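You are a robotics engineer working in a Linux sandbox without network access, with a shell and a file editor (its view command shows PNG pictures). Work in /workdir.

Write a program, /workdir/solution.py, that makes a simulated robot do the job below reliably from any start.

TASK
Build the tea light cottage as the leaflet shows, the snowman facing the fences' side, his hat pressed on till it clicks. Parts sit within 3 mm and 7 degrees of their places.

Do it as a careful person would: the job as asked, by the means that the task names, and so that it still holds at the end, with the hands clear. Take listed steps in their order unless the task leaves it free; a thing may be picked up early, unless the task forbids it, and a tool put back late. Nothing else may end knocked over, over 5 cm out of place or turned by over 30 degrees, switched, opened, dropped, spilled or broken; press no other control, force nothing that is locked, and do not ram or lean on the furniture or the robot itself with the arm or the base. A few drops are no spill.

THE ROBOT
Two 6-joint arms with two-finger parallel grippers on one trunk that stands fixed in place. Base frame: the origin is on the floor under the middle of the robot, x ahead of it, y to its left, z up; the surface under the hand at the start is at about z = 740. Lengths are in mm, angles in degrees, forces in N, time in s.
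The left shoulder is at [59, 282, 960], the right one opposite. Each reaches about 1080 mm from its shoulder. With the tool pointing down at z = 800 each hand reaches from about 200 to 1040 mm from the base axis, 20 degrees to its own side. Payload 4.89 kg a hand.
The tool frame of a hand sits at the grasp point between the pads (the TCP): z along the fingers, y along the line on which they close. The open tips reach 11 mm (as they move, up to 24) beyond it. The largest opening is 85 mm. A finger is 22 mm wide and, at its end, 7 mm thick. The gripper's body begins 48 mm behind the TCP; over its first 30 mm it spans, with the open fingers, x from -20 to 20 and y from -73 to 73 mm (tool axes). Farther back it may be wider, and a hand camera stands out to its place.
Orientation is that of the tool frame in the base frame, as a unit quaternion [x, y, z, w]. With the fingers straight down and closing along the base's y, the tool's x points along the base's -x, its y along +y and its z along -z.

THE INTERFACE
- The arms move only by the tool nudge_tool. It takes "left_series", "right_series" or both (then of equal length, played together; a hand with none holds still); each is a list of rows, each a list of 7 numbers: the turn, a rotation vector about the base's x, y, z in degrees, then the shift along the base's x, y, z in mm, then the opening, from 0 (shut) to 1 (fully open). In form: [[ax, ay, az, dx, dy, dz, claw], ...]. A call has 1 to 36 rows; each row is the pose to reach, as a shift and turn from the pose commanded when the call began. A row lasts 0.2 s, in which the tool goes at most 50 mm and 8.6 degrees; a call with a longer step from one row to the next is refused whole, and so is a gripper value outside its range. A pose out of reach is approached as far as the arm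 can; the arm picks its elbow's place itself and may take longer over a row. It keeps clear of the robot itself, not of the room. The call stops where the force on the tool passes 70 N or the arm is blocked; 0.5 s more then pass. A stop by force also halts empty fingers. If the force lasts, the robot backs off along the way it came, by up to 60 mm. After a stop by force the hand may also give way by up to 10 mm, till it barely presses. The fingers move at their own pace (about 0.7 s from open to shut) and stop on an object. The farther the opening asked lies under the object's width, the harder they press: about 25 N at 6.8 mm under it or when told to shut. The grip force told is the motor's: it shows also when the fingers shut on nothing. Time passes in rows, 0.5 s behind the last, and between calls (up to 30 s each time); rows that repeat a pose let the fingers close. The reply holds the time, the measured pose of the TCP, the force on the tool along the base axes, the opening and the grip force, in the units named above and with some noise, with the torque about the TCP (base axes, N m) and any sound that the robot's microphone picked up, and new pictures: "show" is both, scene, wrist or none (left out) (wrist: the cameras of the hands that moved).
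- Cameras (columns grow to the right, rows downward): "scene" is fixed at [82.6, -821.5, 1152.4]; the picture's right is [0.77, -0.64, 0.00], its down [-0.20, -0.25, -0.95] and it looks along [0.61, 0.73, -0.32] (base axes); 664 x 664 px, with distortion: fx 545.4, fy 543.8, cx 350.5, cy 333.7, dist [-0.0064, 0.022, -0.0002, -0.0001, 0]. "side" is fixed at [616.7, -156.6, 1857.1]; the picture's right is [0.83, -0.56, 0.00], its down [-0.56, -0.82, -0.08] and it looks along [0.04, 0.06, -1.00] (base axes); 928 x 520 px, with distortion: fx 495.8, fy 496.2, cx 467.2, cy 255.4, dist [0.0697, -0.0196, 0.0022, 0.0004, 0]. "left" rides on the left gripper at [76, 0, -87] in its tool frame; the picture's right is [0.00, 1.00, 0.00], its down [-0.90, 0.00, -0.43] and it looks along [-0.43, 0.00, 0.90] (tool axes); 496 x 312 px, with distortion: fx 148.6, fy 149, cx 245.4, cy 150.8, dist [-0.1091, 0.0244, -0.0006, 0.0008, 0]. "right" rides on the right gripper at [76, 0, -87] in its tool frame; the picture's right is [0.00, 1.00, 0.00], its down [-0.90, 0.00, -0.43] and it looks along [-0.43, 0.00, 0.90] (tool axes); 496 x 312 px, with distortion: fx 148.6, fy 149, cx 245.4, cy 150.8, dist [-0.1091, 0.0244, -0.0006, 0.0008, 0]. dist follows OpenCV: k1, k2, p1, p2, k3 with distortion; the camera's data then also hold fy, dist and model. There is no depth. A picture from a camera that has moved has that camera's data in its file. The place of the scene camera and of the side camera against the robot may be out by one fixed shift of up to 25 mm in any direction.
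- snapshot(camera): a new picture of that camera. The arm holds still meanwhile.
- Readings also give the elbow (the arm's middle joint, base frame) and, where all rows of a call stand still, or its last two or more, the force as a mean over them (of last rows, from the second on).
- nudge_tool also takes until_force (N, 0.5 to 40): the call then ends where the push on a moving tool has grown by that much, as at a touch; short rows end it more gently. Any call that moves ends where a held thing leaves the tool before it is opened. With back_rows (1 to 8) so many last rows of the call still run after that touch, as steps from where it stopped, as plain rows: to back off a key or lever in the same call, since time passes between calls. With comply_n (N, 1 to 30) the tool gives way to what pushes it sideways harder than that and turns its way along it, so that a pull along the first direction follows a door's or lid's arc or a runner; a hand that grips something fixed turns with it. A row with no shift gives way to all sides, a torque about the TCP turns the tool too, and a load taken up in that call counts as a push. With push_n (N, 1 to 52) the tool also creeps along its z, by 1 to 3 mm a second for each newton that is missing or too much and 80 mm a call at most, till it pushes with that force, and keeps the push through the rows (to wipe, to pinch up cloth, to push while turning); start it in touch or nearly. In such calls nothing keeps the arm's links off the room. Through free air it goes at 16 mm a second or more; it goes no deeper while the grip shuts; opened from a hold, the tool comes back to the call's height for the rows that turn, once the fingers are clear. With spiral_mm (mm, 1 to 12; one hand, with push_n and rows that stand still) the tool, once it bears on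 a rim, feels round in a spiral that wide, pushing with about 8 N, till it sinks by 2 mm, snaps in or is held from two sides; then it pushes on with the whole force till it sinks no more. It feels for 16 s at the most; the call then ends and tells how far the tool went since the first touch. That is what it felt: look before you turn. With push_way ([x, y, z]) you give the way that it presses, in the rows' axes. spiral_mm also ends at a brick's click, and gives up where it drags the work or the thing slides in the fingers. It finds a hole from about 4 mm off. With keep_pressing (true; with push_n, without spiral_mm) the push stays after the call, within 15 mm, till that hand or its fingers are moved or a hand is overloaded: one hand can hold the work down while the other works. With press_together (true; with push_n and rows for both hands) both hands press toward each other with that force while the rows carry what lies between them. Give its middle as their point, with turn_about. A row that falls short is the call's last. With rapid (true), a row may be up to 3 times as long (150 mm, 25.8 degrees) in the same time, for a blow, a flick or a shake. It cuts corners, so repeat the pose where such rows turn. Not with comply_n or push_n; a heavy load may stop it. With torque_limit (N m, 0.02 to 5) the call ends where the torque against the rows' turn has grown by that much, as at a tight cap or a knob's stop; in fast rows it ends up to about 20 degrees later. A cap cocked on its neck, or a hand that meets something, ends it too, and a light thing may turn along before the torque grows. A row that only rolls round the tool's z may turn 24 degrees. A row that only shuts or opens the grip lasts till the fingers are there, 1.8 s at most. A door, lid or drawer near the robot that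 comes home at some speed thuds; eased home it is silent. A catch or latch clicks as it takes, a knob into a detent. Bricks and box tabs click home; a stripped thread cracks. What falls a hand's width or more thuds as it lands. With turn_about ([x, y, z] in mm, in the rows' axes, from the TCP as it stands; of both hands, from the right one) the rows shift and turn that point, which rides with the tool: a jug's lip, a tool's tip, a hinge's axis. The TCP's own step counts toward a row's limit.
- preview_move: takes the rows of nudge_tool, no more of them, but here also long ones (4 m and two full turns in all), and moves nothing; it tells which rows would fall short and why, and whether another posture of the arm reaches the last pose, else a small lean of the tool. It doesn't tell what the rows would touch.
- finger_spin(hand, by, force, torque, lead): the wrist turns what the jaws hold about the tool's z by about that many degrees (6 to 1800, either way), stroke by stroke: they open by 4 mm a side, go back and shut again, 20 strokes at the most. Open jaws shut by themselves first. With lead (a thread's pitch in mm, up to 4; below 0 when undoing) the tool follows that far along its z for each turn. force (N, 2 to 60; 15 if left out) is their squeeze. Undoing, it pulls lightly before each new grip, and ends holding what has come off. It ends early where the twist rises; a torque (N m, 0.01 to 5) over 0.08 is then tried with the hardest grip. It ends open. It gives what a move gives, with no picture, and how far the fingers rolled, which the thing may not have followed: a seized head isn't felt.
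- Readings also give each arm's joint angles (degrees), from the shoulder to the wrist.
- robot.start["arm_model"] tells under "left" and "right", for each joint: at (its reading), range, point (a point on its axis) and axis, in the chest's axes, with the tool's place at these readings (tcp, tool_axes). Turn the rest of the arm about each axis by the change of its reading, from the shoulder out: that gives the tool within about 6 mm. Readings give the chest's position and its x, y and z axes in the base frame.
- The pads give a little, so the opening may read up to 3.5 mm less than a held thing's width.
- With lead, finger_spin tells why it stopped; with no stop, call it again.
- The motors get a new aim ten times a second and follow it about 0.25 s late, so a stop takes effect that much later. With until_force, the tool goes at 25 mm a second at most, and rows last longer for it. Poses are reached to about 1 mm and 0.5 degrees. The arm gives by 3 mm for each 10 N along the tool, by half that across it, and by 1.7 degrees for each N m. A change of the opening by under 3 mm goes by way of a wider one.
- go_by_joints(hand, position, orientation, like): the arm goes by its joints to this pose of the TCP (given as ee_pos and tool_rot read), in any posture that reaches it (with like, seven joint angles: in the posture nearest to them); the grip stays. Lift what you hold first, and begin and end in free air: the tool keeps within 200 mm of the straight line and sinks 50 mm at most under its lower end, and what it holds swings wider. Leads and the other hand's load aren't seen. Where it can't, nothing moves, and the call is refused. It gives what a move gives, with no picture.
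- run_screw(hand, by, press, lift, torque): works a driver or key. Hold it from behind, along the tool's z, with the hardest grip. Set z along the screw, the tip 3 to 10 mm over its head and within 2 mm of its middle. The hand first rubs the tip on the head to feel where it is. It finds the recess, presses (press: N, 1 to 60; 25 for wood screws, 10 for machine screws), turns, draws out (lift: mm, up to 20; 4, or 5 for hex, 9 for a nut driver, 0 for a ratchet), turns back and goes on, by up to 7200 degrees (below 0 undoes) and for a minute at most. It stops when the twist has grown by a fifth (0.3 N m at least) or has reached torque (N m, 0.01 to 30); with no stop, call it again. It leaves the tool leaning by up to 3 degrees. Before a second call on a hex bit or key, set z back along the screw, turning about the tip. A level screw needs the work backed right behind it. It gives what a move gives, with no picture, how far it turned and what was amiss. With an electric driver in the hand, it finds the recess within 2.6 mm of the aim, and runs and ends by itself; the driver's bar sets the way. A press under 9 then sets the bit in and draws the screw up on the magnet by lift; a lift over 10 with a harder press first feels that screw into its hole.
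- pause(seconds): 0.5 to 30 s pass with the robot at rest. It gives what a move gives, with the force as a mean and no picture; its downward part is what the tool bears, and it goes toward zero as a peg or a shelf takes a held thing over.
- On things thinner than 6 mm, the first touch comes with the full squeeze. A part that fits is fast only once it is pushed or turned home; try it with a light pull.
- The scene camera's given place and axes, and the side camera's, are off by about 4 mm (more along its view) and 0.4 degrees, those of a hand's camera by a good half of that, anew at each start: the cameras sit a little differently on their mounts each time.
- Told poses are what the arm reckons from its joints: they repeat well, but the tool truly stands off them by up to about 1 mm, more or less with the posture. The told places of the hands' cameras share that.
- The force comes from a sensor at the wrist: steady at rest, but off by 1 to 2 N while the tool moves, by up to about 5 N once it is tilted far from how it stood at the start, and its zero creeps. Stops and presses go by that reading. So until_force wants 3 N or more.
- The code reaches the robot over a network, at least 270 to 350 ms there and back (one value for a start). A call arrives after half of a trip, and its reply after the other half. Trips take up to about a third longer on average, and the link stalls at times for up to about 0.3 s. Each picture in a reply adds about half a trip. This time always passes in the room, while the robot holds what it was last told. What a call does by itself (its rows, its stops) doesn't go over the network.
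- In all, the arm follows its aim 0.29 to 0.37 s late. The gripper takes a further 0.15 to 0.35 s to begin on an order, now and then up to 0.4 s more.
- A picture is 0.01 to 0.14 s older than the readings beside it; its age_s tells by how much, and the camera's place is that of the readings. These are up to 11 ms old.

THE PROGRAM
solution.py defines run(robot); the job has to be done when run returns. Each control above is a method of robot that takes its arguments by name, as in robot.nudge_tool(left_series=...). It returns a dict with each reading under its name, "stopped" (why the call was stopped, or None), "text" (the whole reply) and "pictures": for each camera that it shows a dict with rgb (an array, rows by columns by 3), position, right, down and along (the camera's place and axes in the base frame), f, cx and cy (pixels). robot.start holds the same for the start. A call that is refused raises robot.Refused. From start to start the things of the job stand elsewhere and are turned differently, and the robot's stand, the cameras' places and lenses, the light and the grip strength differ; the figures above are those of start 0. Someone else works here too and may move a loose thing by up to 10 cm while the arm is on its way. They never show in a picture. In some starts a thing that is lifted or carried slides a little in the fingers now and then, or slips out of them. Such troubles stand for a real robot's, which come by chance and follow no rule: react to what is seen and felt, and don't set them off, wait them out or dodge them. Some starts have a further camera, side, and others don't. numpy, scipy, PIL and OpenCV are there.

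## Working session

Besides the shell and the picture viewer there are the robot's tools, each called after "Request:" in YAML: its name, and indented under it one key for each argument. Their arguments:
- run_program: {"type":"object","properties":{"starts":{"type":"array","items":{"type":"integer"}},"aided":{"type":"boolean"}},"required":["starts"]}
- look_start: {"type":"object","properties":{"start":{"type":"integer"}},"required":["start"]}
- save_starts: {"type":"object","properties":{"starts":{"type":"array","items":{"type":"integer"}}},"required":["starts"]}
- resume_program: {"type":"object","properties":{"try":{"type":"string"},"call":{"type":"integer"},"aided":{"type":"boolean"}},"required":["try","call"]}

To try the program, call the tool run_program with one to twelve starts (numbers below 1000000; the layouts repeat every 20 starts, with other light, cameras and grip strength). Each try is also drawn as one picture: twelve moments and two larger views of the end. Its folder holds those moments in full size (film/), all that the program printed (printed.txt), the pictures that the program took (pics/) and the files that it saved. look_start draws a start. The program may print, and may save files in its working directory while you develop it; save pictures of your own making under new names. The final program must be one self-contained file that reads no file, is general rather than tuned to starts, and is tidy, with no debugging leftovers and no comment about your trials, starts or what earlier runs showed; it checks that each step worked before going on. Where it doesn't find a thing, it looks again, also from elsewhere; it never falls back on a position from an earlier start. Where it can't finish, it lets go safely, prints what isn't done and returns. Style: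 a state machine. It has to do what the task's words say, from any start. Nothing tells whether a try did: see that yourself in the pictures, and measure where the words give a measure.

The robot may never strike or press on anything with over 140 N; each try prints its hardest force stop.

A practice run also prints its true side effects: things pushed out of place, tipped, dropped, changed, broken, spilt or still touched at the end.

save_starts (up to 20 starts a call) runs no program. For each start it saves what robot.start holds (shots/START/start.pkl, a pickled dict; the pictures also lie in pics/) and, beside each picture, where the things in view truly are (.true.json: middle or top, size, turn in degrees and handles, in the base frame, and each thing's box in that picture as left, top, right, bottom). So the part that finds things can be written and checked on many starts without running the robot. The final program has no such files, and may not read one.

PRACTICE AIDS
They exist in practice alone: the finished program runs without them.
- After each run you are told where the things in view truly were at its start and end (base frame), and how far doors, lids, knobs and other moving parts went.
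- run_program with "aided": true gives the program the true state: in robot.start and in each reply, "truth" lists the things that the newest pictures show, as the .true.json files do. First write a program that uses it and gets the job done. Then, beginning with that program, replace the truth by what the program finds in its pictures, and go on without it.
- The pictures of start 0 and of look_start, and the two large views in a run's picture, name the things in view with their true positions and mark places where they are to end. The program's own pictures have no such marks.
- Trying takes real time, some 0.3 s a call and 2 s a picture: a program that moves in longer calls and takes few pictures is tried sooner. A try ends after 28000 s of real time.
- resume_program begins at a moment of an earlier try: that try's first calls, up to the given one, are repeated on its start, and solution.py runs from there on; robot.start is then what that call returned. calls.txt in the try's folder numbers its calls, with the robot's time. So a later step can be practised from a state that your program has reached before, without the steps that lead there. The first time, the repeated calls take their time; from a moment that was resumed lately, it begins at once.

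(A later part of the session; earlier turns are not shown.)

```bash
cd /workdir; cat src/c_vision.py src/d_search.py
```

```text
# ---------------------------------------------------------------------------------- pictures

GAMMA = 2.2


@functools.lru_cache(maxsize=None)
def pixel_rays(lens, width, height):
    """The unit ray of each pixel in the camera's axes."""
    fx, fy, cx, cy, *distortion = lens
    pixels = np.mgrid[:height, :width][::-1].reshape(2, -1, 1).transpose(1, 2, 0).astype(float)
    flat = cv2.undistortPointsIter(pixels, np.array([[fx, 0, cx], [0, fy, cy], [0, 0, 1]]),
                                   np.array(distortion), None, None, (3, 40, 1e-6))
    return unit(np.dstack([flat.reshape(height, width, 2), np.ones((height, width))])).astype('f4')


def sample(image, pixels, method=cv2.INTER_LINEAR):
    """The image's values at pixel positions of any array shape."""
    flat = pixels.reshape(-1, 2).astype('f4')
    padded = np.resize(flat, (len(flat) // 1024 + 1, 1024, 2))
    values = cv2.remap(image, padded, None, method, borderMode=cv2.BORDER_REPLICATE)
    return values.reshape(-1, *image.shape[2:])[:len(flat)].reshape(pixels.shape[:-1] + image.shape[2:])


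@dataclass(eq=False)
class Camera:
    """What is learnt about a hand camera: the error of its mount, and its colour cast."""
    mount: np.ndarray = field(default_factory=pose)
    white: np.ndarray = field(default_factory=lambda: np.full(3, 170.0))


class View:
    """One picture with its camera's place and the hand that stands in it."""

    def __init__(self, picture, camera, hand):
        self.camera, self.hand = camera, hand
        self.told = pose(picture['position'], Rotation.from_matrix(
            np.transpose([picture['right'], picture['down'], picture['along']])).as_matrix())
        self.lens = (picture['f'], picture.get('fy', picture['f']), picture['cx'], picture['cy'],
                     *picture.get('dist', np.zeros(5)))
        self.rgb = np.asarray(picture['rgb'])
        self.size = np.array(self.rgb.shape[1::-1])

    @property
    def pose(self):
        return self.told @ self.camera.mount

    @property
    def eye(self):
        return self.pose[:3, 3]

    def image(self):
        return cv2.GaussianBlur((self.rgb / self.camera.white).astype('f4'), (0, 0), 0.6)

    def light(self):
        """The picture in linear light, where blur leaves an edge in its place."""
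        return cv2.GaussianBlur((self.rgb / self.camera.white).astype('f4') ** GAMMA, (0, 0), 0.6)

    def project(self, points):
        return self.project_local(*np.moveaxis(apply(inv(self.pose), points), -1, 0))

    def project_local(self, x, y, z):
        fx, fy, cx, cy, k1, k2, p1, p2, k3 = map(float, self.lens)
        depth = np.maximum(z, 1e-2)
        x, y = np.clip(x / depth, -3, 3), np.clip(y / depth, -3, 3)
        r2 = x * x + y * y
        gain = 1 + r2 * (k1 + r2 * (k2 + r2 * k3)) + 2 * (p1 * y + p2 * x)
        return np.stack([fx * (x * gain + p2 * r2) + cx, fy * (y * gain + p1 * r2) + cy], -1)

    def rays(self, pixels):
        return unit(sample(pixel_rays(self.lens, *self.size), pixels) @ self.pose[:3, :3].T)

    def exposed(self, colours):
        return np.minimum(colours, 255 / self.camera.white)

    def holds(self, pixels, margin=0):
        return ((pixels >= margin) & (pixels <= self.size - 1 - margin)).all(-1)


class Outline:
    """Points on the edges of some bodies that a view should show, with the colour step at each."""

    def __init__(self, bodies, view, scene, shadowed=False):
        self.view = view
        eye, segments = view.eye, []
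        for body in bodies:
            shape = body.shape
            facing = (shape.normals @ apply(inv(body.pose), eye) + shape.offsets > 0)[shape.edge_faces]
            shown = facing.any(1) & (shape.creased | ~facing.all(1))
            segments.append(apply(body.pose, shape.edges[shown]))
        starts, ends = np.vstack(segments).transpose(1, 0, 2)
        lengths = norm(view.project(ends) - view.project(starts), axis=1).clip(1e-3, 400)
        counts = np.ceil(lengths ** 0.8 / 1.5).astype(int)
        edge = np.repeat(np.arange(len(counts)), counts)
        along = (np.arange(len(edge)) - (counts.cumsum() - counts)[edge] + 0.5) / counts[edge]
        ways = (ends - starts)[edge]
        points = starts[edge] + along[:, None] * ways
        pixels = view.project(points)
        across = unit(view.project(points + 0.1 * unit(ways)) - pixels)[:, ::-1] * (1, -1)
        inside = view.holds(pixels, 4)
        points, pixels, across, edge = points[inside], pixels[inside], across[inside], edge[inside]
        probes = [unit(points - eye), view.rays(pixels - 0.6 * across), view.rays(pixels + 0.6 * across)]
        nearness, owner, classes, colour = (
            np.split(values, 3) for values in trace([view.hand, *bodies, *scene], eye, np.vstack(probes)))
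        self.step = view.exposed(colour[2]) - view.exposed(colour[1])
        jump = np.abs(nearness[2] - nearness[1]) > 0.06 * np.maximum(nearness[1], nearness[2])
        keep = (nearness[0] * (norm(points - eye, axis=1) - 0.6) < 1) & (owner[1] != 0) & (owner[2] != 0)
        keep &= (norm(self.step, axis=1) > 0.05) | jump
        if shadowed:
            self.step = ALBEDO[classes[2]] - ALBEDO[classes[1]]
        self.points, self.across, self.step = points[keep], across[keep], self.step[keep]
        self.share = np.minimum(lengths / counts / 1.5, 1)[edge][keep]

    def responses(self, pixels, offsets):
        """How strongly the picture steps in the expected way, at offsets across each edge."""
        spots = np.r_[offsets[:2] - 1, offsets] + 0.5
        profile = sample(self.view.light, pixels[:, None] + spots[:, None] * self.across[:, None],
                         cv2.INTER_CUBIC)
        level = np.maximum(profile.mean(1, keepdims=True), 0.03)
        slope = (profile[:, 2:] - profile[:, :-2]) / (GAMMA * level ** (1 - 1 / GAMMA))
        size = norm(self.step, axis=1, keepdims=True)
        trust = size ** 2 / (size ** 2 + 0.25 ** 2)
        return trust * (slope * unit(self.step)[:, None]).sum(2) + (1 - trust) * norm(slope, axis=2)

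    def match(self, pixels, reach):
        """The offset of the likeliest edge within reach of each pixel, and its strength."""
        offsets = np.arange(-np.ceil(reach) - 0.5, np.ceil(reach) + 0.6, 0.5)
        response = self.responses(pixels, offsets)
        left, middle, right = response[:, :-2], response[:, 1:-1], response[:, 2:]
        peaks = np.where((middle > left) & (middle >= right), np.maximum(middle, 0), 0)
        best = (np.sqrt(peaks) * np.exp(-(offsets[1:-1] / reach) ** 2)).argmax(1)
        left, middle, right, strength = (values[np.arange(len(best)), best]
                                         for values in (left, middle, right, peaks))
        fraction = 0.25 * (right - left) / np.maximum(2 * middle - left - right, 1e-6)
        return offsets[1:-1][best] + fraction.clip(-0.25, 0.25), strength

    def jacobian(self, points, frame):
        """How far each edge moves across itself, per mm and degree of a motion in the frame."""
        base = self.view.project(points)
        gradient = np.stack([((self.view.project(points + 0.01 * axis) - base) * self.across).sum(1)
                             for axis in frame[:3, :3].T], 1) / 0.01
        return np.hstack([gradient, np.radians(np.cross(apply(inv(frame), points), gradient))])


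def fit(bodies, views, scene, spread, frame=None, reaches=(4, 2.5, 1.5), mount_spread=None, shadowed=False):
    """Moves the bodies, as one, so that their edges fall on those in the views.

    spread is the prior's deviation for three shifts and three turns in the frame. With
    mount_spread the error of the camera's mount is fitted too. Returns which part of the
    expected edges was found in place.
    """
    frame = pose(bodies[0].middle) if frame is None else frame
    scene = [body for body in scene if body not in bodies]
    prior = 1 / np.maximum(np.r_[spread, mount_spread or np.zeros(6)], 1e-4) ** 2
    state, camera = np.zeros(12), views[0].camera
    first_poses, first_mount = [body.pose for body in bodies], camera.mount
    motion = np.eye(4)
    for reach in reaches:
        outlines = [Outline(bodies, view, scene, shadowed) for view in views]
        outlines = [(outline, apply(inv(motion), outline.points)) for outline in outlines]
        for _ in range(3):
            rows, misses, weights, strengths, expected = [np.zeros((0, 12))], [[]], [[]], [[]], [[]]
            for outline, first_points in outlines:
                points = apply(motion, first_points)
                miss, strength = outline.match(outline.view.project(points), reach)
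                rows.append(np.hstack([outline.jacobian(points, frame),
                                       -outline.jacobian(points, outline.view.pose)]))
                misses.append(miss)
                weights.append(outline.share * strength ** 2 / (strength ** 2 + 0.06 ** 2) / 0.6 ** 2)
                strengths.append(strength)
                expected.append(outline.share * norm(outline.step, axis=1).clip(0.2, 0.4) ** 2)
            rows, misses, weights, expected = map(np.concatenate, (rows, misses, weights, expected))
            change = np.zeros(12)
            for scale in (0.6, 0.4, 0.3, 0.3):
                robust = weights / (1 + ((misses - rows @ change) / (scale * reach)) ** 2)
                information = rows.T * robust @ rows + np.diag(prior)
                change = np.linalg.solve(information, rows.T * robust @ misses - prior * state)
            state += change
            motion = frame @ twist(state[:6]) @ inv(frame)
            for body, first_pose in zip(bodies, first_poses):
                body.pose = motion @ first_pose
            if mount_spread:
                camera.mount = first_mount @ twist(state[6:])
    met = (np.abs(misses - rows @ change) < 0.8) & (np.concatenate(strengths) > 0.025)
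    return expected @ met / (expected.sum() + 1e-6)


def traits(image):
    """Brightness contrast and hue, in which shadows count for little."""
    red, green, blue = np.moveaxis(np.log(image + 0.2), 2, 0)
    brightness = (red + green + blue) / 3
    return np.dstack([brightness - 0.8 * cv2.GaussianBlur(brightness, (0, 0), 3.5),
                      1.2 * (red - green), 1.2 * (green - blue)])


@dataclass
class Merit:
    """How much better the views are explained with a body than without it."""
    gain: float  # the fall of the squared error
    share: float  # which part of the error around the body that is
    energy: float  # the square sum of what it adds, small where it is hardly in view
    body: Body


def imprint(body, view, scene, margin):
    """In a window round the body: what it adds, what the scene leaves unexplained, its pixels."""
    pixels = view.project(body.corners)
    low = np.maximum(pixels.min(0) - margin, 0).astype(int)
    high = np.minimum(pixels.max(0) + margin + 1, view.size).astype(int)
    if (high - low).min() < margin + 4:
        return None
    fine = 2 if np.prod(high - low) < 9000 else 1
    columns, rows = ((np.arange(a * fine, b * fine) + 0.5) / fine - 0.5 for a, b in zip(low, high))
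    rays = view.rays(np.dstack(np.meshgrid(columns, rows)).reshape(-1, 2))
    near, owner, _, behind = trace([view.hand, *scene], view.eye, rays)
    own_near, _, _, own = trace([body], view.eye, rays)
    covered = own_near > near

    def shrunk(values):
        image = values.reshape(len(rows), len(columns), -1).astype('f4')
        return cv2.resize(image, tuple(high - low), interpolation=cv2.INTER_AREA)

    def seen(colours):
        blurred = cv2.GaussianBlur(shrunk(colours ** GAMMA), (0, 0), 0.9) ** (1 / GAMMA)
        return traits(view.exposed(blurred)).astype('f4')

    around = np.ones((5, 5))
    clear = (cv2.dilate(shrunk((owner == 0) & ~covered), around) == 0)[..., None]
    counted = (cv2.dilate(shrunk(covered), around) > 0)[..., None] & clear
    without = seen(behind)
    return ((seen(np.where(covered[:, None], own, behind)) - without) * counted,
            (traits(view.image[low[1]:high[1], low[0]:high[0]]) - without) * clear, counted.astype('f4'))


def merit(body, views, scene, shifts=np.zeros((1, 3))):
    """The merit of the body at the best of some small shifts."""
    scene = [other for other in scene if other is not body]
    product, unexplained, energy = np.zeros(len(shifts)), np.zeros(len(shifts)), 0.0
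    for view in views:
        moves = (view.project(body.middle + shifts) - view.project(body.middle)).clip(-40, 40)
        pad = int(np.ceil(np.abs(moves).max()))
        layers = imprint(body, view, scene, 8 + pad)
        if layers:
            added, rest, counted = layers
            rest = np.pad(rest, ((pad, pad), (pad, pad), (0, 0)))
            product += sample(cv2.matchTemplate(rest, added, cv2.TM_CCORR), moves + pad)
            unexplained += sample(cv2.matchTemplate((rest ** 2).sum(2), counted, cv2.TM_CCORR), moves + pad)
            energy += (added ** 2).sum()
    gain = 2 * product - energy
    share = gain / (unexplained + 8)
    k = (share - 0.002 * norm(shifts, axis=1)).argmax()
    return Merit(gain[k], share[k], energy, body.at(pose(shifts[k]) @ body.pose))


def grid(reach, step, first=X, second=Y):
    """Shifts that cover a square."""
    steps = np.arange(-reach, reach + step / 2, step)
    return np.array([a * first + b * second for a in steps for b in steps])

# ------------------------------------------------------------------------------------ search

def hue(colours):
    return np.diff(colours, axis=-1) / (colours.sum(-1, keepdims=True) + 0.2)


def table_white(views):
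    """The table's colour in a camera; where it is overexposed, the dark hand tells the level."""
    colours = np.vstack([view.rgb[:150:3, 100:-100:3].reshape(-1, 3) for view in views]).astype(float)
    bright = colours.mean(1) > 0.7 * np.percentile(colours.mean(1), 80)
    white = np.median(colours[bright & (np.ptp(colours, axis=1) < 0.22 * colours.max(1))], axis=0)
    hand = np.median([view.rgb[-25:, 230:270] for view in views])
    return np.maximum(white, 5 * hand) if white.max() > 250 else white


def table_area(views):
    """The outline of the light table top, as the half planes that bound it."""
    x, y = np.mgrid[200:1150:10, -900:900:10]
    points = np.dstack([x, y, np.full(x.shape, TABLE_Z)])
    votes = np.zeros(x.shape)
    for view in views:
        pixels = view.project(points)
        colours = sample(view.image, pixels)
        plain = (norm(hue(colours), axis=2) < 0.02) & (colours.mean(2) > 0.7)
        votes += np.where(plain, 1, -1) * (view.holds(pixels) & (pixels[..., 1] < view.size[1] / 2))
    _, labels = cv2.connectedComponents(cv2.erode((votes > 0).astype('u1'), np.ones((3, 3))))
    sizes = np.bincount(labels.ravel()) * (np.arange(labels.max() + 1) > 0)
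    return ConvexHull(points[(sizes > 0.2 * sizes.max())[labels], :2]).equations - (0, 0, 10)


def within(area, points):
    return (points[..., :2] @ area[:, :2].T + area[:, 2] < 0).all(-1)


class Evidence:
    """For each pixel of a view, how well each colour explains what the known things don't."""

    def __init__(self, view, scene, area):
        self.view, self.maps, self.likeness = view, {}, {}
        self.rays = pixel_rays(view.lens, *view.size).reshape(-1, 3) @ view.pose[:3, :3].T
        self.nearness, self.expected = np.zeros(len(self.rays)), np.zeros(self.rays.shape)
        ranges = (TABLE_Z - view.eye[2]) / np.minimum(self.rays[:, 2], -1e-3)
        self.on_table = within(area, view.eye + self.rays * ranges[:, None])
        self.plain = np.zeros(len(self.rays), bool)
        self.hues, self.brightness = hue(view.image), view.image.mean(2)
        self.usable = self.explained = None
        self.add([view.hand, *scene])

    def grid(self, values):
        return values.reshape(*self.view.size[::-1], *values.shape[1:]).astype('f4')

    def add(self, bodies):
        nearness, _, classes, colours = trace(bodies, self.view.eye, self.rays)
        covered = nearness > self.nearness
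        if covered.any():
            self.nearness[covered], self.expected[covered] = nearness[covered], colours[covered]
            self.plain[covered] = PLAIN[classes[covered]]
            self.maps, self.explained = {}, None

    def explain(self):
        expected = self.view.exposed(cv2.GaussianBlur(self.grid(self.expected), (0, 0), 1.0))
        hues, brightness = hue(expected).astype('f4'), expected.mean(2).astype('f4')
        ratio = (self.brightness + 0.1) / (brightness + 0.1)
        shade = cv2.medianBlur((100 * ratio.clip(0.6, 1.2)).astype('u1'), 41) / np.float32(100)
        hue_slack, slack = (cv2.morphologyEx(values, cv2.MORPH_GRADIENT, np.ones((3, 3)))
                            for values in (hues, np.log(brightness + 0.1)))
        error = (((self.hues - hues) / (0.011 + 0.7 * hue_slack + 0.1 * np.abs(hues))) ** 2).sum(2)
        error += (np.log(ratio / shade) / (0.08 + 0.7 * slack)) ** 2
        self.explained = np.exp(-error / 2)
        self.usable = cv2.erode(self.grid(self.plain & self.on_table), np.ones((5, 5)))

    def of(self, colour):
        if colour not in self.likeness:
            albedo = ALBEDO[colour]
            shade = (self.brightness / albedo.mean()).clip(0.4, 1.3)
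            nearest = self.view.exposed(shade[..., None] * albedo).astype('f4')
            slack = 0.008 + 0.3 * norm(hue(albedo)) + 0.004 / (self.brightness[..., None] + 0.05)
            error = (((self.hues - hue(nearest)) / slack) ** 2).sum(2)
            error += ((self.brightness - nearest.mean(2)) / 0.08) ** 2
            self.likeness[colour] = np.exp(-error / 2).astype('f4')
        if self.explained is None:
            self.explain()
        if colour not in self.maps:
            like, explained = self.likeness[colour], self.explained
            self.maps[colour] = self.usable * ((1 - explained) * (1.2 * like - 0.2)
                                               + explained * (0.85 * like - 1))
        return self.maps[colour]

    def support(self, shape, poses, count):
        """The evidence for each pose, summed over so many points of the shape's skin."""
        points, faces, areas = (values[:count] for values in shape.skin)
        totals = np.zeros(len(poses))
        local = (inv(self.view.pose) @ poses).astype('f4')
        middles = local[:, :3, :3] @ shape.middle + local[:, :3, 3]
        seen = np.flatnonzero(self.view.holds(self.view.project_local(*middles.T), -shape.radius / 2))
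        if len(seen):
            axes, origins = local[seen, :3, :3], local[seen, :3, 3:]
            spots = axes @ points.T.astype('f4') + origins
            facing = -(spots * (axes @ shape.normals[faces].T.astype('f4'))).sum(1)
            ranges = np.sqrt((spots ** 2).sum(1))
            pixels = self.view.project_local(*spots.transpose(1, 0, 2))
            column, row = (pixels.clip(0, self.view.size - 1) + 0.5).astype('i4').transpose(2, 0, 1)
            index = row * self.view.size[0] + column
            weights = np.maximum(facing, 0) / ranges ** 3 * self.view.holds(pixels)
            weights *= self.nearness[index] * (ranges - 4) < 1
            for colour in np.unique(shape.colours[faces]):
                own = shape.colours[faces] == colour
                totals[seen] += (self.of(colour).ravel()[index[:, own]] * weights[:, own]) @ areas[own]
        return totals * self.view.lens[0] ** 2 * len(shape.skin[0]) / len(points)


@functools.lru_cache(maxsize=None)
def resting_poses(name):
    """The ways a part can rest on a level surface at z = 0, upright first."""
    shape = KINDS[name].shape
    hull = ConvexHull(shape.corners)
    centre = np.average(shape.skin[0], 0, shape.skin[2])
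    poses = [shift(z=-shape.corners[:, 2].min())]
    for plane, triangle in zip(hull.equations, shape.corners[hull.simplices]):
        weights = np.linalg.solve(np.r_[np.c_[triangle.T, plane[:3]], [[1, 1, 1, 0]]], np.r_[centre, 1])
        if weights[:3].min() > -0.02 and all(other[2, :3] @ plane[:3] > -0.97 for other in poses):
            axes = Rotation.align_vectors([-Z], [plane[:3]])[0].as_matrix()
            poses.append(pose((0, 0, -plane[3]), axes))
    return np.array(poses)


class Search:
    """Finds things in a set of views, given what is known of the scene."""

    def __init__(self, views, scene, area):
        self.views, self.scene, self.area = views, list(scene), area
        self.evidence = [Evidence(view, scene, area) for view in views]
        self.random = np.random.default_rng(len(scene))

    def add(self, body):
        self.scene.append(body)
        for evidence in self.evidence:
            evidence.add([body])

    def support(self, shape, poses, count):
        total = sum(evidence.support(shape, poses, count) for evidence in self.evidence)
        return np.where(within(self.area, poses[:, :3, 3]), total, -1e9)

    def proposals(self, kind, stances, count):
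        """Poses that put a point of the skin behind a pixel that speaks for its colour."""
        points, faces, _ = kind.shape.skin
        colours, batches = kind.shape.colours[faces], []
        for colour in np.unique(colours):
            own = points[colours == colour]
            odds = np.array([cv2.blur(evidence.of(colour), (3, 3))[::2, ::2]
                             for evidence in self.evidence]).clip(0).astype(float) ** 2 + 1e-9
            size = int(count * (len(own) / len(points) + 1 / len(set(colours))) / 2)
            which, row, column = np.unravel_index(
                self.random.choice(odds.size, size, p=odds.ravel() / odds.sum()), odds.shape)
            poses = stances[self.random.integers(len(stances), size=size)]
            turns = np.outer(self.random.uniform(-kind.swivel, kind.swivel, size), Z)
            poses[:, :3, :3] = Rotation.from_rotvec(turns, degrees=True).as_matrix() @ poses[:, :3, :3]
            spots = (poses[:, :3, :3] @ self.random.choice(own, size)[..., None])[..., 0] + poses[:, :3, 3]
            for k, view in enumerate(self.views):
                rays = view.rays(2.0 * np.c_[column, row][which == k])
                ranges = (spots[which == k, 2] - view.eye[2]) / np.minimum(rays[:, 2], -1e-3)
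                poses[which == k, :3, 3] += view.eye + rays * ranges[:, None] - spots[which == k]
            batches.append(poses)
        return np.concatenate(batches)

    def climb(self, shape, poses, tilting):
        """Improves each pose by random steps that grow shorter."""
        reach = 3 + shape.radius / 8
        spread = np.array([reach, reach, 3 * tilting, 10 * tilting, 10 * tilting, 14])
        for scale in (1, 0.8, 0.6, 0.45, 0.3, 0.2, 0.12):
            steps = self.random.normal(size=(len(poses), 20, 6)) * spread * scale
            steps[:, 0] = 0
            trials = np.repeat(poses, 20, axis=0)
            middles = trials[:, :3, :3] @ shape.middle + trials[:, :3, 3] + steps.reshape(-1, 6)[:, :3]
            trials[:, :3, :3] = (Rotation.from_rotvec(steps.reshape(-1, 6)[:, 3:], degrees=True).as_matrix()
                                 @ trials[:, :3, :3])
            trials[:, :3, 3] = middles - trials[:, :3, :3] @ shape.middle
            scores = self.support(shape, trials, 300).reshape(-1, 20)
            poses = trials[np.arange(len(poses)) * 20 + scores.argmax(1)]
        return poses, scores.max(1)

    def possible(self, shape, poses):
        """Those of the poses in which the shape is not sunk into a known thing."""
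        points = shape.skin[0][:40] @ poses[:, :3, :3].transpose(0, 2, 1) + poses[:, None, :3, 3]
        sunk = np.zeros(points.shape[:2], bool)
        for body in self.scene:
            near = norm(points - body.middle, axis=2) < body.shape.radius
            sunk[near] |= body.shape.distance(apply(inv(body.pose), points[near])) < -2
        return poses[sunk.mean(1) <= max(0.15, sunk.mean(1).min())]

    def best(self, kind, stances, tilting):
        """The merit of that body of this kind which explains the views best."""
        shape = kind.shape
        poses = self.proposals(kind, stances, 6000)
        poses = self.possible(shape, poses[np.argsort(-self.support(shape, poses, 60))[:800]])
        poses = distinct(shape, poses, self.support(shape, poses, 300), 24, 2)
        poses, scores = self.climb(shape, poses, False)
        count = 14 if shape.radius < 70 else 4
        trials = [(placed, False) for placed in distinct(shape, poses, scores, count, 2)]
        if tilting:
            poses, scores = self.climb(shape, distinct(shape, poses, scores, 8, 3), True)
            trials += [(placed, True) for placed in distinct(shape, poses, scores, 4, 2)]
        slid = []
        for placed, free in trials:
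            body = Body(kind.name, shape, placed)
            slid.append((merit(body, best_views(body, self.views, 3), self.scene, grid(18, 1.5)), free))
        results = []
        for found, free in sorted(slid, key=lambda trial: -trial[0].share)[:4]:
            body, views = found.body, best_views(found.body, self.views, 4)
            fit([body], views, self.scene, (4, 4, 4 * free, 8 * free, 8 * free, 8), reaches=(4, 3, 2))
            results.append((merit(body, views, self.scene).share - 0.03 * free, body))
        body = max(results, key=lambda result: result[0])[1]
        views = best_views(body, self.views, 4)
        body.pose = likeliest_turn(body, views, self.scene)
        return merit(body, views, self.scene)


def distinct(shape, poses, scores, count, per_place):
    """The best poses, but only a few of them from any one place."""
    middles = poses[:, :3, :3] @ shape.middle + poses[:, :3, 3]
    chosen = []
    for k in np.argsort(-scores):
        if len(chosen) < count and (norm(middles[chosen] - middles[k], axis=1) < 20).sum() < per_place:
            chosen.append(k)
    return poses[chosen]


def best_views(body, views, count):
    """The views that show the most of a body."""
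    points = apply(body.pose, body.shape.skin[0][:60])

    def shown(view):
        rays = points - view.eye
        free = trace([view.hand], view.eye, unit(rays))[0] * norm(rays, axis=1) < 1
        return (free & view.holds(view.project(points))).mean() / norm(body.middle - view.eye)

    return sorted(views, key=shown, reverse=True)[:count]



def likeliest_turn(body, views, scene):
    """The body's pose, turned to that one of its nearly equal aspects which the views show."""
    scene = [other for other in scene if other is not body]
    count = KINDS[body.name].lookalikes
    trials = [body.at(body.pose @ turn(Z, 360 * k / count)) for k in range(count)]
    if count > 1:
        trials.sort(key=lambda trial: -merit(trial, views, scene).gain)
    return trials[0].pose
```

```bash
cd /workdir; cat src/e_arm.py src/f_plan.py src/g_world.py
```

```text
# -------------------------------------------------------------------------------------- arms

DOWN = turn(Y, 180)
CAMERA_AT = (76, 0, -87)
PARKING = {'left': (430, 290, 1050), 'right': (430, -400, 1050)}


class Trouble(Exception):
    """A move could not be planned, or it did not go as planned."""


class Dropped(Trouble):
    """The held part has left the fingers."""


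def tool_pose(state):
    """The pose for a position, a tilt about x and y, and a turn about the vertical."""
    return pose(state[:3]) @ turn((*state[3:5], 0)) @ turn(Z, state[5]) @ DOWN


def tool_state(tool):
    tilt = unit(np.cross(-Z, tool[:3, 2])) * lean(tool @ DOWN)
    return np.r_[tool[:3, 3], tilt[:2], heading(turn(-tilt) @ tool @ DOWN)]


def leg(start, end, step=30.0):
    """The poses on the way from one tool state to another."""
    count = max(norm((end - start)[:3]) / step, (norm((end - start)[3:5]) + abs(end - start)[5]) / 7.5)
    return [tool_pose(state) for state in np.linspace(start, end, int(count + 0.99) + 1)[1:]]


def hand_at(tool, opening):
    return Body('hand', hand_shape(int(np.clip(round(opening), 0, OPEN))), tool)


@dataclass
class Posture:
    stretch: float  # from the shoulder to the wrist's first joint
    roll: float  # the angle of the last joint
    joints: np.ndarray  # the middles of the wrist's three joints, and a point of the forearm


class Arm:
    """One arm: what it has been told, what it reads, what it holds and how it gets somewhere."""

    def __init__(self, robot, side):
        self.robot, self.side, self.camera = robot, side, Camera()
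        self.shoulder = np.add(robot.start['chest position'], robot.start['arm_model'][side]['point'][0])
        self.parking = pose(PARKING[side]) @ DOWN
        self.load = self.grip = None
        self.read(robot.start)
        self.aim, self.opening = self.tool, min(self.width, OPEN)

    def read(self, reply):
        self.reply = reply
        self.tool = pose(reply[f'{self.side}_ee_pos'],
                         Rotation.from_quat(reply[f'{self.side}_tool_rot']).as_matrix())
        self.width = reply[f'{self.side}_width']
        if self.load:
            self.load.pose = self.tool @ inv(self.grip)

    def hold(self, body):
        self.load, self.grip, self.held_width = body, inv(body.pose) @ self.tool, self.width

    def posture(self, tool, slack=0.0):
        """How the arm stands with the tool there; None if that is near or beyond its limits."""
        wrist = tool[:3, 3] - 242 * tool[:3, 2]
        (x, y, _), offset = wrist - self.shoulder, -134 * np.sign(self.shoulder[1])
        if np.hypot(x, y) < 260 - slack:
            return None
        bearing = np.arctan2(y, x) - np.arcsin(offset / np.hypot(x, y))
        left = np.array([-np.sin(bearing), np.cos(bearing), 0])
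        link = np.cross(tool[:3, 2], left)
        if norm(link) < 0.45 - slack / 100:
            return None
        link = unit(link)
        roll = np.degrees(np.arctan2(link @ tool[:3, 1], -link @ tool[:3, 0]))
        first = wrist - 100 * link - offset * left
        stretch = norm(first - self.shoulder)
        if stretch > 800 + slack or abs(roll) > 163 + slack:
            return None
        forearm = first + 0.3 * (self.shoulder - first)
        return Posture(stretch, roll, np.array([wrist, wrist - 100 * link, first, forearm]))

    def room(self, tool, opening, obstacles, enough=15.0):
        """The free space round the hand and the wrist at a pose; below zero if out of reach."""
        posture = self.posture(tool, 10)
        if posture is None:
            return -100.0
        for body in obstacles:
            if norm(posture.joints - body.middle, axis=1).min() < body.shape.radius + 80:
                enough = min(enough, body.shape.distance(apply(inv(body.pose), posture.joints)).min() - 58)
        return gap(hand_at(tool, opening), obstacles, enough)

    def clear(self, poses, obstacles, margin, sag=0):
        """Whether the hand and its load keep the margin at all these poses."""
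        opening = self.width if self.load else self.opening
        return all(self.room(tool, opening, obstacles, margin) >= margin
                   and (not self.load or gap(self.load.at(shift(z=-sag) @ tool @ inv(self.grip)),
                                             obstacles, margin) >= margin)
                   for tool in poses)

    def route(self, goal, obstacles):
        """The lowest free way to the goal: up, across and down."""
        obstacles = [body for body in obstacles if body is not self.load]
        start, end = tool_state(self.aim), tool_state(goal)
        spin = (end[5] - start[5] + 180) % 360 - 180
        detours = sorted(itertools.product((0, 25, 50, 80, 120, 170), (0, 70, 150)), key=sum)
        for (margin, narrows), (rise, inset), way in itertools.product(
                ((14, 3), (6, 0)), detours, (spin, spin - np.copysign(360, spin))):
            end[5] = start[5] + way
            up, over = (np.r_[state[:2] + inset * unit(self.shoulder[:2] - state[:2]),
                              max(start[2], end[2]) + rise, state[3:]] for state in (start, end))
            legs = leg(start, up), leg(up, over), leg(over, end)
            postures = [self.posture(tool, 10) for tool in itertools.chain(*legs)]
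            if (all(postures) and all(abs(a.roll - b.roll) < 90 for a, b in zip(postures, postures[1:]))
                    and self.clear(legs[0][-1:] + leg(up, over, 20), obstacles, margin, margin)
                    and self.clear(legs[0] + legs[2], obstacles, narrows)):
                return sum(legs, [])
        raise Trouble(f'the {self.side} arm finds no free way')

    def send(self, poses, opening=None, look=False, **options):
        """One call along the poses; an opening is taken up at the end. Returns why it stopped."""
        openings = [self.opening] * len(poses)
        if opening is not None:
            self.opening = min(opening, OPEN)
        extra = (opening is not None) + 2 * look + (not poses)
        poses, openings = poses + ([self.aim] + poses)[-1:] * extra, openings + [self.opening] * extra
        rows = [[*rotation_vector(tool @ inv(self.aim)), *(tool - self.aim)[:3, 3], width / OPEN]
                for tool, width in zip(poses, openings)]
        if look:
            options['show'] = 'wrist'
        self.read(self.robot.nudge_tool(**{f'{self.side}_series': np.array(rows).tolist()}, **options))
        stopped, way = self.reply['stopped'], unit((poses[-1] - self.aim)[:3, 3])
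        self.aim = poses[-1]
        if stopped and 'until_force' in options:
            self.aim = pose(way * (way @ (self.tool - self.aim)[:3, 3])) @ self.aim
        if 'push_n' in options or (stopped and norm((self.tool - self.aim)[:3, 3]) > 2):
            self.aim = self.tool
        if self.load and self.width < min(self.held_width / 2, self.held_width - 3):
            raise Dropped(f'the {self.load.name} has slipped out of the fingers')
        return stopped

    def follow(self, poses, opening=None, look=False):
        """Goes along the poses through free air; with look, it returns the view from the end."""
        while True:
            now, poses = poses[:20], poses[20:]
            stopped = self.send(now) if poses else self.send(now, opening, look)
            if stopped:
                raise Trouble(stopped)
            if not poses:
                return self.view() if look else None

    def line(self, goal, step=30.0):
        start, end = tool_state(self.aim), tool_state(goal)
        end[5] = start[5] + (end[5] - start[5] + 180) % 360 - 180
        return leg(start, end, step)

    def view(self):
        return View(self.reply['pictures'][self.side], self.camera, hand_at(self.tool, self.width))

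    def vantage(self, tool, obstacles):
        """The pose, or one a little above or nearer, at which the open hand is well clear."""
        inward = unit((self.shoulder - tool[:3, 3]) * (1, 1, 0))
        for rise, inset in sorted(itertools.product((0, 25, 50, 90), (0, 35, 80)), key=sum):
            trial = pose(rise * Z + inset * inward) @ tool
            if self.posture(trial) and self.room(trial, OPEN, obstacles, 10) >= 10:
                return trial
        return None


# ---------------------------------------------------------------------------------- planning

HOVER, POISE = 35.0, 6.0  # heights over its entry at which a held part is looked at
APPROACH, RELEASE = 12.0, 8.0  # how much wider than a part the fingers come and go
BACK_OFF = 45.0


@dataclass(eq=False)
class Place:
    """Where a part is to go: its pose on a carrier, and the height at which it enters there."""
    carrier: Body
    offset: np.ndarray
    entry: float
    final: bool = False
    aside: np.ndarray = field(default_factory=lambda: np.zeros(3))  # the side it comes from

    @property
    def pose(self):
        return self.carrier.pose @ self.offset

    def above(self, height):
        """The part's pose at a height over its entry."""
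        aside = self.carrier.pose[:3, :3] @ self.aside * (height > POISE)
        return pose(aside + (self.entry + height) * Z) @ self.pose


@dataclass(eq=False)
class Move:
    """How a part gets to a place: the arm, the tool's pose on the part and the width held."""
    part: Body
    place: Place
    arm: Arm
    grip: np.ndarray
    width: float
    cost: float


class Guesses:
    """By how much a place may lie off its measure (x, y, heading), given where the part didn't go in."""

    def __init__(self, kind):
        self.kind = kind
        self.offsets = np.random.default_rng(0).standard_t(3, (800, 3)) * (0.4, 0.4, kind.doubt)
        self.weights = np.ones(len(self.offsets))
        self.best, self.misses = np.zeros(3), 0

    def fitting(self, offset):
        errors = np.abs(self.offsets - offset)
        return (errors[:, :2] + np.radians(errors[:, 2:]) * self.kind.foot[::-1] < self.kind.play).all(1)

    def rule_out(self, offset):
        self.weights[self.fitting(offset)] *= 0.1
        self.best = max(self.offsets, key=lambda other: self.weights @ self.fitting(other))
        self.misses += 1


@functools.lru_cache(maxsize=None)
def grips(name):
    """All tool poses on a part, with the width and the cost of each."""
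    options = [(pose(pinch.point) @ turn(Z, direction + flip) @ DOWN @ turn(Y, pitch)
                @ shift(z=depth - fingertip(pinch.width)), pinch.width, pinch.cost + 0.5 * rank)
               for pinch in KINDS[name].pinches
               for direction, flip, pitch, (rank, depth) in itertools.product(
                   pinch.headings, (0, 180), range(-180, 180, 15), enumerate(pinch.depths))]
    return [np.array(values) for values in zip(*options)]


def slant(tools):
    return np.degrees(np.arccos(np.clip(-tools[..., 2, 2], -1, 1)))


def station_cost(arm, tool, width, spare, lifted, obstacles):
    """The cost of taking or leaving a part with the tool there; infinite if it can't be done."""
    path = [tool @ shift(z=-BACK_OFF * k / 2) for k in range(3)]
    if slant(tool) > 5:
        path += [shift(z=BACK_OFF * k / 2) @ tool for k in (1, 2)]
    postures = [arm.posture(step) for step in path + [lifted]]
    if not all(postures):
        return np.inf
    opening = min(width + spare, OPEN)
    room = arm.room(tool, width, obstacles, 6.0)
    for step in path + [lifted]:
        room = arm.room(step, opening, obstacles, room) if room >= 1 else room
    if room < 1:
        return np.inf
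    stretch, roll = (max(abs(getattr(posture, name)) for posture in postures) for name in ('stretch', 'roll'))
    return 0.3 * (6 - room) + max(stretch - 760, 0) / 60 + max(roll - 135, 0) / 40


def plan_move(part, place, arms, obstacles, budget=12.0):
    """The cheapest way to bring a part to a place in one grip, or None."""
    kind = KINDS[part.name]
    frames, widths, costs = grips(part.name)
    others = [body for body in obstacles if body is not part]
    turns = np.array([turn(Z, 360 * k / kind.symmetry) for k in range(kind.symmetry)])
    takes, leaves = part.pose @ frames, (place.pose @ turns)[:, None] @ frames
    base = costs + (slant(takes) / 30) ** 1.5 + (slant(leaves) / 30) ** 1.5
    base[(slant(takes) > 62) | (slant(leaves) > 62)] = np.inf
    spin = (3 - np.einsum('gij,tgij->tg', takes[:, :3, :3], leaves[..., :3, :3])) / 20
    base = np.array([base + spin + (3 - np.einsum('ij,gij->g', arm.aim[:3, :3], takes[:, :3, :3])) / 20
                     + (norm(part.middle - arm.shoulder) + norm(place.pose[:3, 3] - arm.shoulder)) / 1000
                     for arm in arms])
    known, best = {}, None

    def station(arm, tool, width, spare, lift):
        key = (arm.side, spare, *tool.round(1).ravel())
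        if key not in known:
            known[key] = station_cost(arm, tool, width, spare, lift @ tool, others)
        return known[key]

    @functools.lru_cache(maxsize=None)
    def fits_round(g):
        return gap(hand_at(part.pose @ frames[g], widths[g] + APPROACH), [part], 1.0) >= 1

    for a, t, g in zip(*np.unravel_index(np.argsort(base, axis=None), base.shape)):
        cost = base[a, t, g]
        if cost >= budget:
            break
        cost += station(arms[a], takes[g], widths[g], APPROACH, shift(z=BACK_OFF))
        if cost < budget and fits_round(g):
            cost += station(arms[a], leaves[t, g], widths[g], RELEASE, place.above(HOVER) @ inv(place.pose))
            if cost < budget:
                best = Move(part, replace(place, offset=place.offset @ turns[t]), arms[a],
                            frames[g], widths[g], cost)
                budget = cost
    return best


# ------------------------------------------------------------------------------------- world

FOUND, SURE = 0.2, 0.6  # shares of the error that a thing must explain
TRAYS = ('large tray', 'small tray')


def composite(kind, riders):
    """A carrier and the (name, offset) parts that stand in it, as one kind of thing."""
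    return replace(kind, shape=Shape(kind.shape.source + [
        (apply(offset, corners), *colours)
        for name, offset in riders for corners, *colours in KINDS[name].shape.source]))


def stances(name, upright):
    """The poses in which a thing can rest, but for its position and heading."""
    rests = resting_poses(name)
    if not KINDS[name].pinches:
        return shift(z=TABLE_Z) @ rests[:1]
    tops = TABLE_Z + np.array([0, TRAY] if upright else [0, TRAY, PLINTH])
    poses = [shift(z=top) @ rest for top in tops for rest in rests[:1 if upright else None]]
    if name in SOCKETS and (KINDS[name].slotted or not upright):
        poses += [shift(z=top - SOCKET) for top in tops[1:]]
    return np.array(poses)


def levelled(body, stance):
    """The body's pose, put into a stance with the least turn and with no shift of its middle."""
    upward = body.pose[:3, :3] @ stance[2, :3]
    righting = pose(axes=Rotation.align_vectors([Z], [upward])[0].as_matrix())
    result = about(body.middle, righting) @ body.pose
    result[2, 3] = stance[2, 3]
    return result


class World:
    """What is known of the table and of the things on it."""

    def __init__(self):
        self.table = Body('table', TABLE, shift(z=TABLE_Z))
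        self.bodies, self.walls, self.area = [self.table], [], None
        self.seats = {}  # for a part that stands in the plinth or a tray: that, and its pose there

    def bound(self, views):
        """Finds the table top; the room's walls are taken to stand at its far and left edges."""
        self.area = table_area(views)
        points = np.mgrid[200:1150:5, -900:900:5].reshape(2, -1).T
        far, left = points[within(self.area, points)].max(0)
        self.walls = [Body('wall', Shape([(box(x, y, (0, 1500)), 'table')]), pose())
                      for x, y in (((far + 20, far + 300), 1500), (1500, (left - 5, left + 300)))]

    def named(self, name):
        return [body for body in self.bodies if body.name == name]

    def without(self, *bodies):
        return [body for body in self.bodies if body not in bodies]

    def riders(self, carrier):
        return [part for part, (base, _) in self.seats.items() if base is carrier]

    def seat(self, part, carrier, offset):
        self.seats[part] = carrier, offset
        part.pose = carrier.pose @ offset

    def put(self, body, new_pose):
        body.pose = new_pose
        for part in self.riders(body):
            part.pose = new_pose @ self.seats[part][1]

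    def forget(self, body):
        self.seats.pop(body, None)
        self.bodies = self.without(body)

    def discover(self, name, search, upright=True):
        """Searches for one more thing of a name, a tray with its parts; returns it or None."""
        kind = KINDS[name]
        riders = [rider for rider in SLOTS.get(name, ()) if KINDS[rider[0]].slotted]
        found = search.best(composite(kind, riders), stances(name, upright), bool(kind.pinches))
        if found.share < (FOUND / 2 if name == 'leaflet' else FOUND):
            return None
        body = Body(name, kind.shape, found.body.pose)
        for part_name, offset in riders:
            self.seat(Body(part_name, KINDS[part_name].shape, None), body, offset)
        for new in [body, *self.riders(body)]:
            self.bodies.append(new)
            search.add(new)
        return body

    def track(self, carrier, views, reaches=(4, 2.5, 1.5)):
        """Fits a carrier with all that stands in it, after a search if it has been moved."""
        group = [carrier, *self.riders(carrier)]
        rest, stance, before = self.without(*group), stances(carrier.name, True), carrier.pose

        def fits_at(guess):
            self.put(carrier, levelled(carrier.at(guess), stance[0]))
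            return fit(group, views, rest, (3, 3, 1, 0.15, 0.15, 2), reaches=reaches) > 0.5

        if fits_at(before):
            return True
        kind = composite(KINDS[carrier.name], [(part.name, self.seats[part][1]) for part in group[1:]])
        found = Search(views, rest, self.area).best(kind, stance, False)
        if found.share > FOUND and fits_at(found.body.pose):
            return True
        self.put(carrier, before)
        return False

    def settle(self, part, views):
        """Fits a loose part; it rests flat unless the views clearly show it tilted."""
        rest = self.without(part)
        free = merit(part, views, rest, grid(10, 1)).body
        free.pose = likeliest_turn(free, views, rest)
        fit([free], views, rest, (4, 4, 4, 8, 8, 8), reaches=(5, 3, 2, 1.5))
        corners = part.shape.corners
        flat = part.at(min((levelled(free, stance) for stance in stances(part.name, False)),
                           key=lambda trial: norm(apply(trial, corners) - free.corners)))
        fit([flat], views, rest, (3, 3, 0.5, 0, 0, 6), reaches=(3, 2, 1.5))
        tilted, resting = merit(free, views, rest), merit(flat, views, rest)
        return tilted if tilted.share > resting.share + 0.04 else resting

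    def locate(self, part, views):
        """Updates a part's pose from close views, also if it was moved. False if it isn't there."""
        if part in self.seats:
            self.track(self.seats[part][0], views)
            standing = part.at(part.pose)
            fit([standing], views, self.without(part), (0.4, 0.4, 0.1, 0, 0, 1), reaches=(2, 1.5))
            if merit(standing, views, self.without(part)).share > SURE:
                part.pose = standing.pose
                return True
        found = self.settle(part, views)
        if found.share < SURE:
            x, y, _ = part.middle
            near = np.vstack([self.area, [(a, b, -a * x - b * y - 140) for a, b, _ in (X, -X, Y, -Y)]])
            other = Search(views, self.without(part), near).best(KINDS[part.name], stances(part.name, False), True)
            before, part.pose = part.pose, other.body.pose
            other, part.pose = self.settle(part, views), before
            found = other if other.share > found.share + 0.05 else found
        if norm(found.body.middle - part.middle) > 5:
            self.seats.pop(part, None)
        part.pose = found.body.pose
        return found.share > FOUND

    def stopovers(self, part):
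        """Places where a part can be set down to be gripped anew: free slots, then the table."""
        rest = self.without(part, self.table)
        for tray in sum(map(self.named, TRAYS), []):
            for name, slot in SLOTS[tray.name]:
                vacant = gap(part.at(tray.pose @ slot), [body for body in rest if body is not tray]) > 3
                if SOCKETS[name] == SOCKETS.get(part.name) and vacant:
                    yield Place(tray, slot, SOCKET)
        points = np.array([(x, y, TABLE_Z + 10) for x in range(400, 760, 20) for y in range(-400, 300, 20)])
        room = np.min([body.shape.distance(apply(inv(body.pose), points)) for body in rest], axis=0)
        x, y, _ = points[np.argmax(room.clip(0, 130) - norm(points - (520, 0, 0), axis=1) / 10)]
        for lying in resting_poses(part.name)[int(part.name in SOCKETS):]:
            for degrees in range(0, 360, 45):
                yield Place(self.table, spot(x, y, 0, degrees) @ lying, 0)
```

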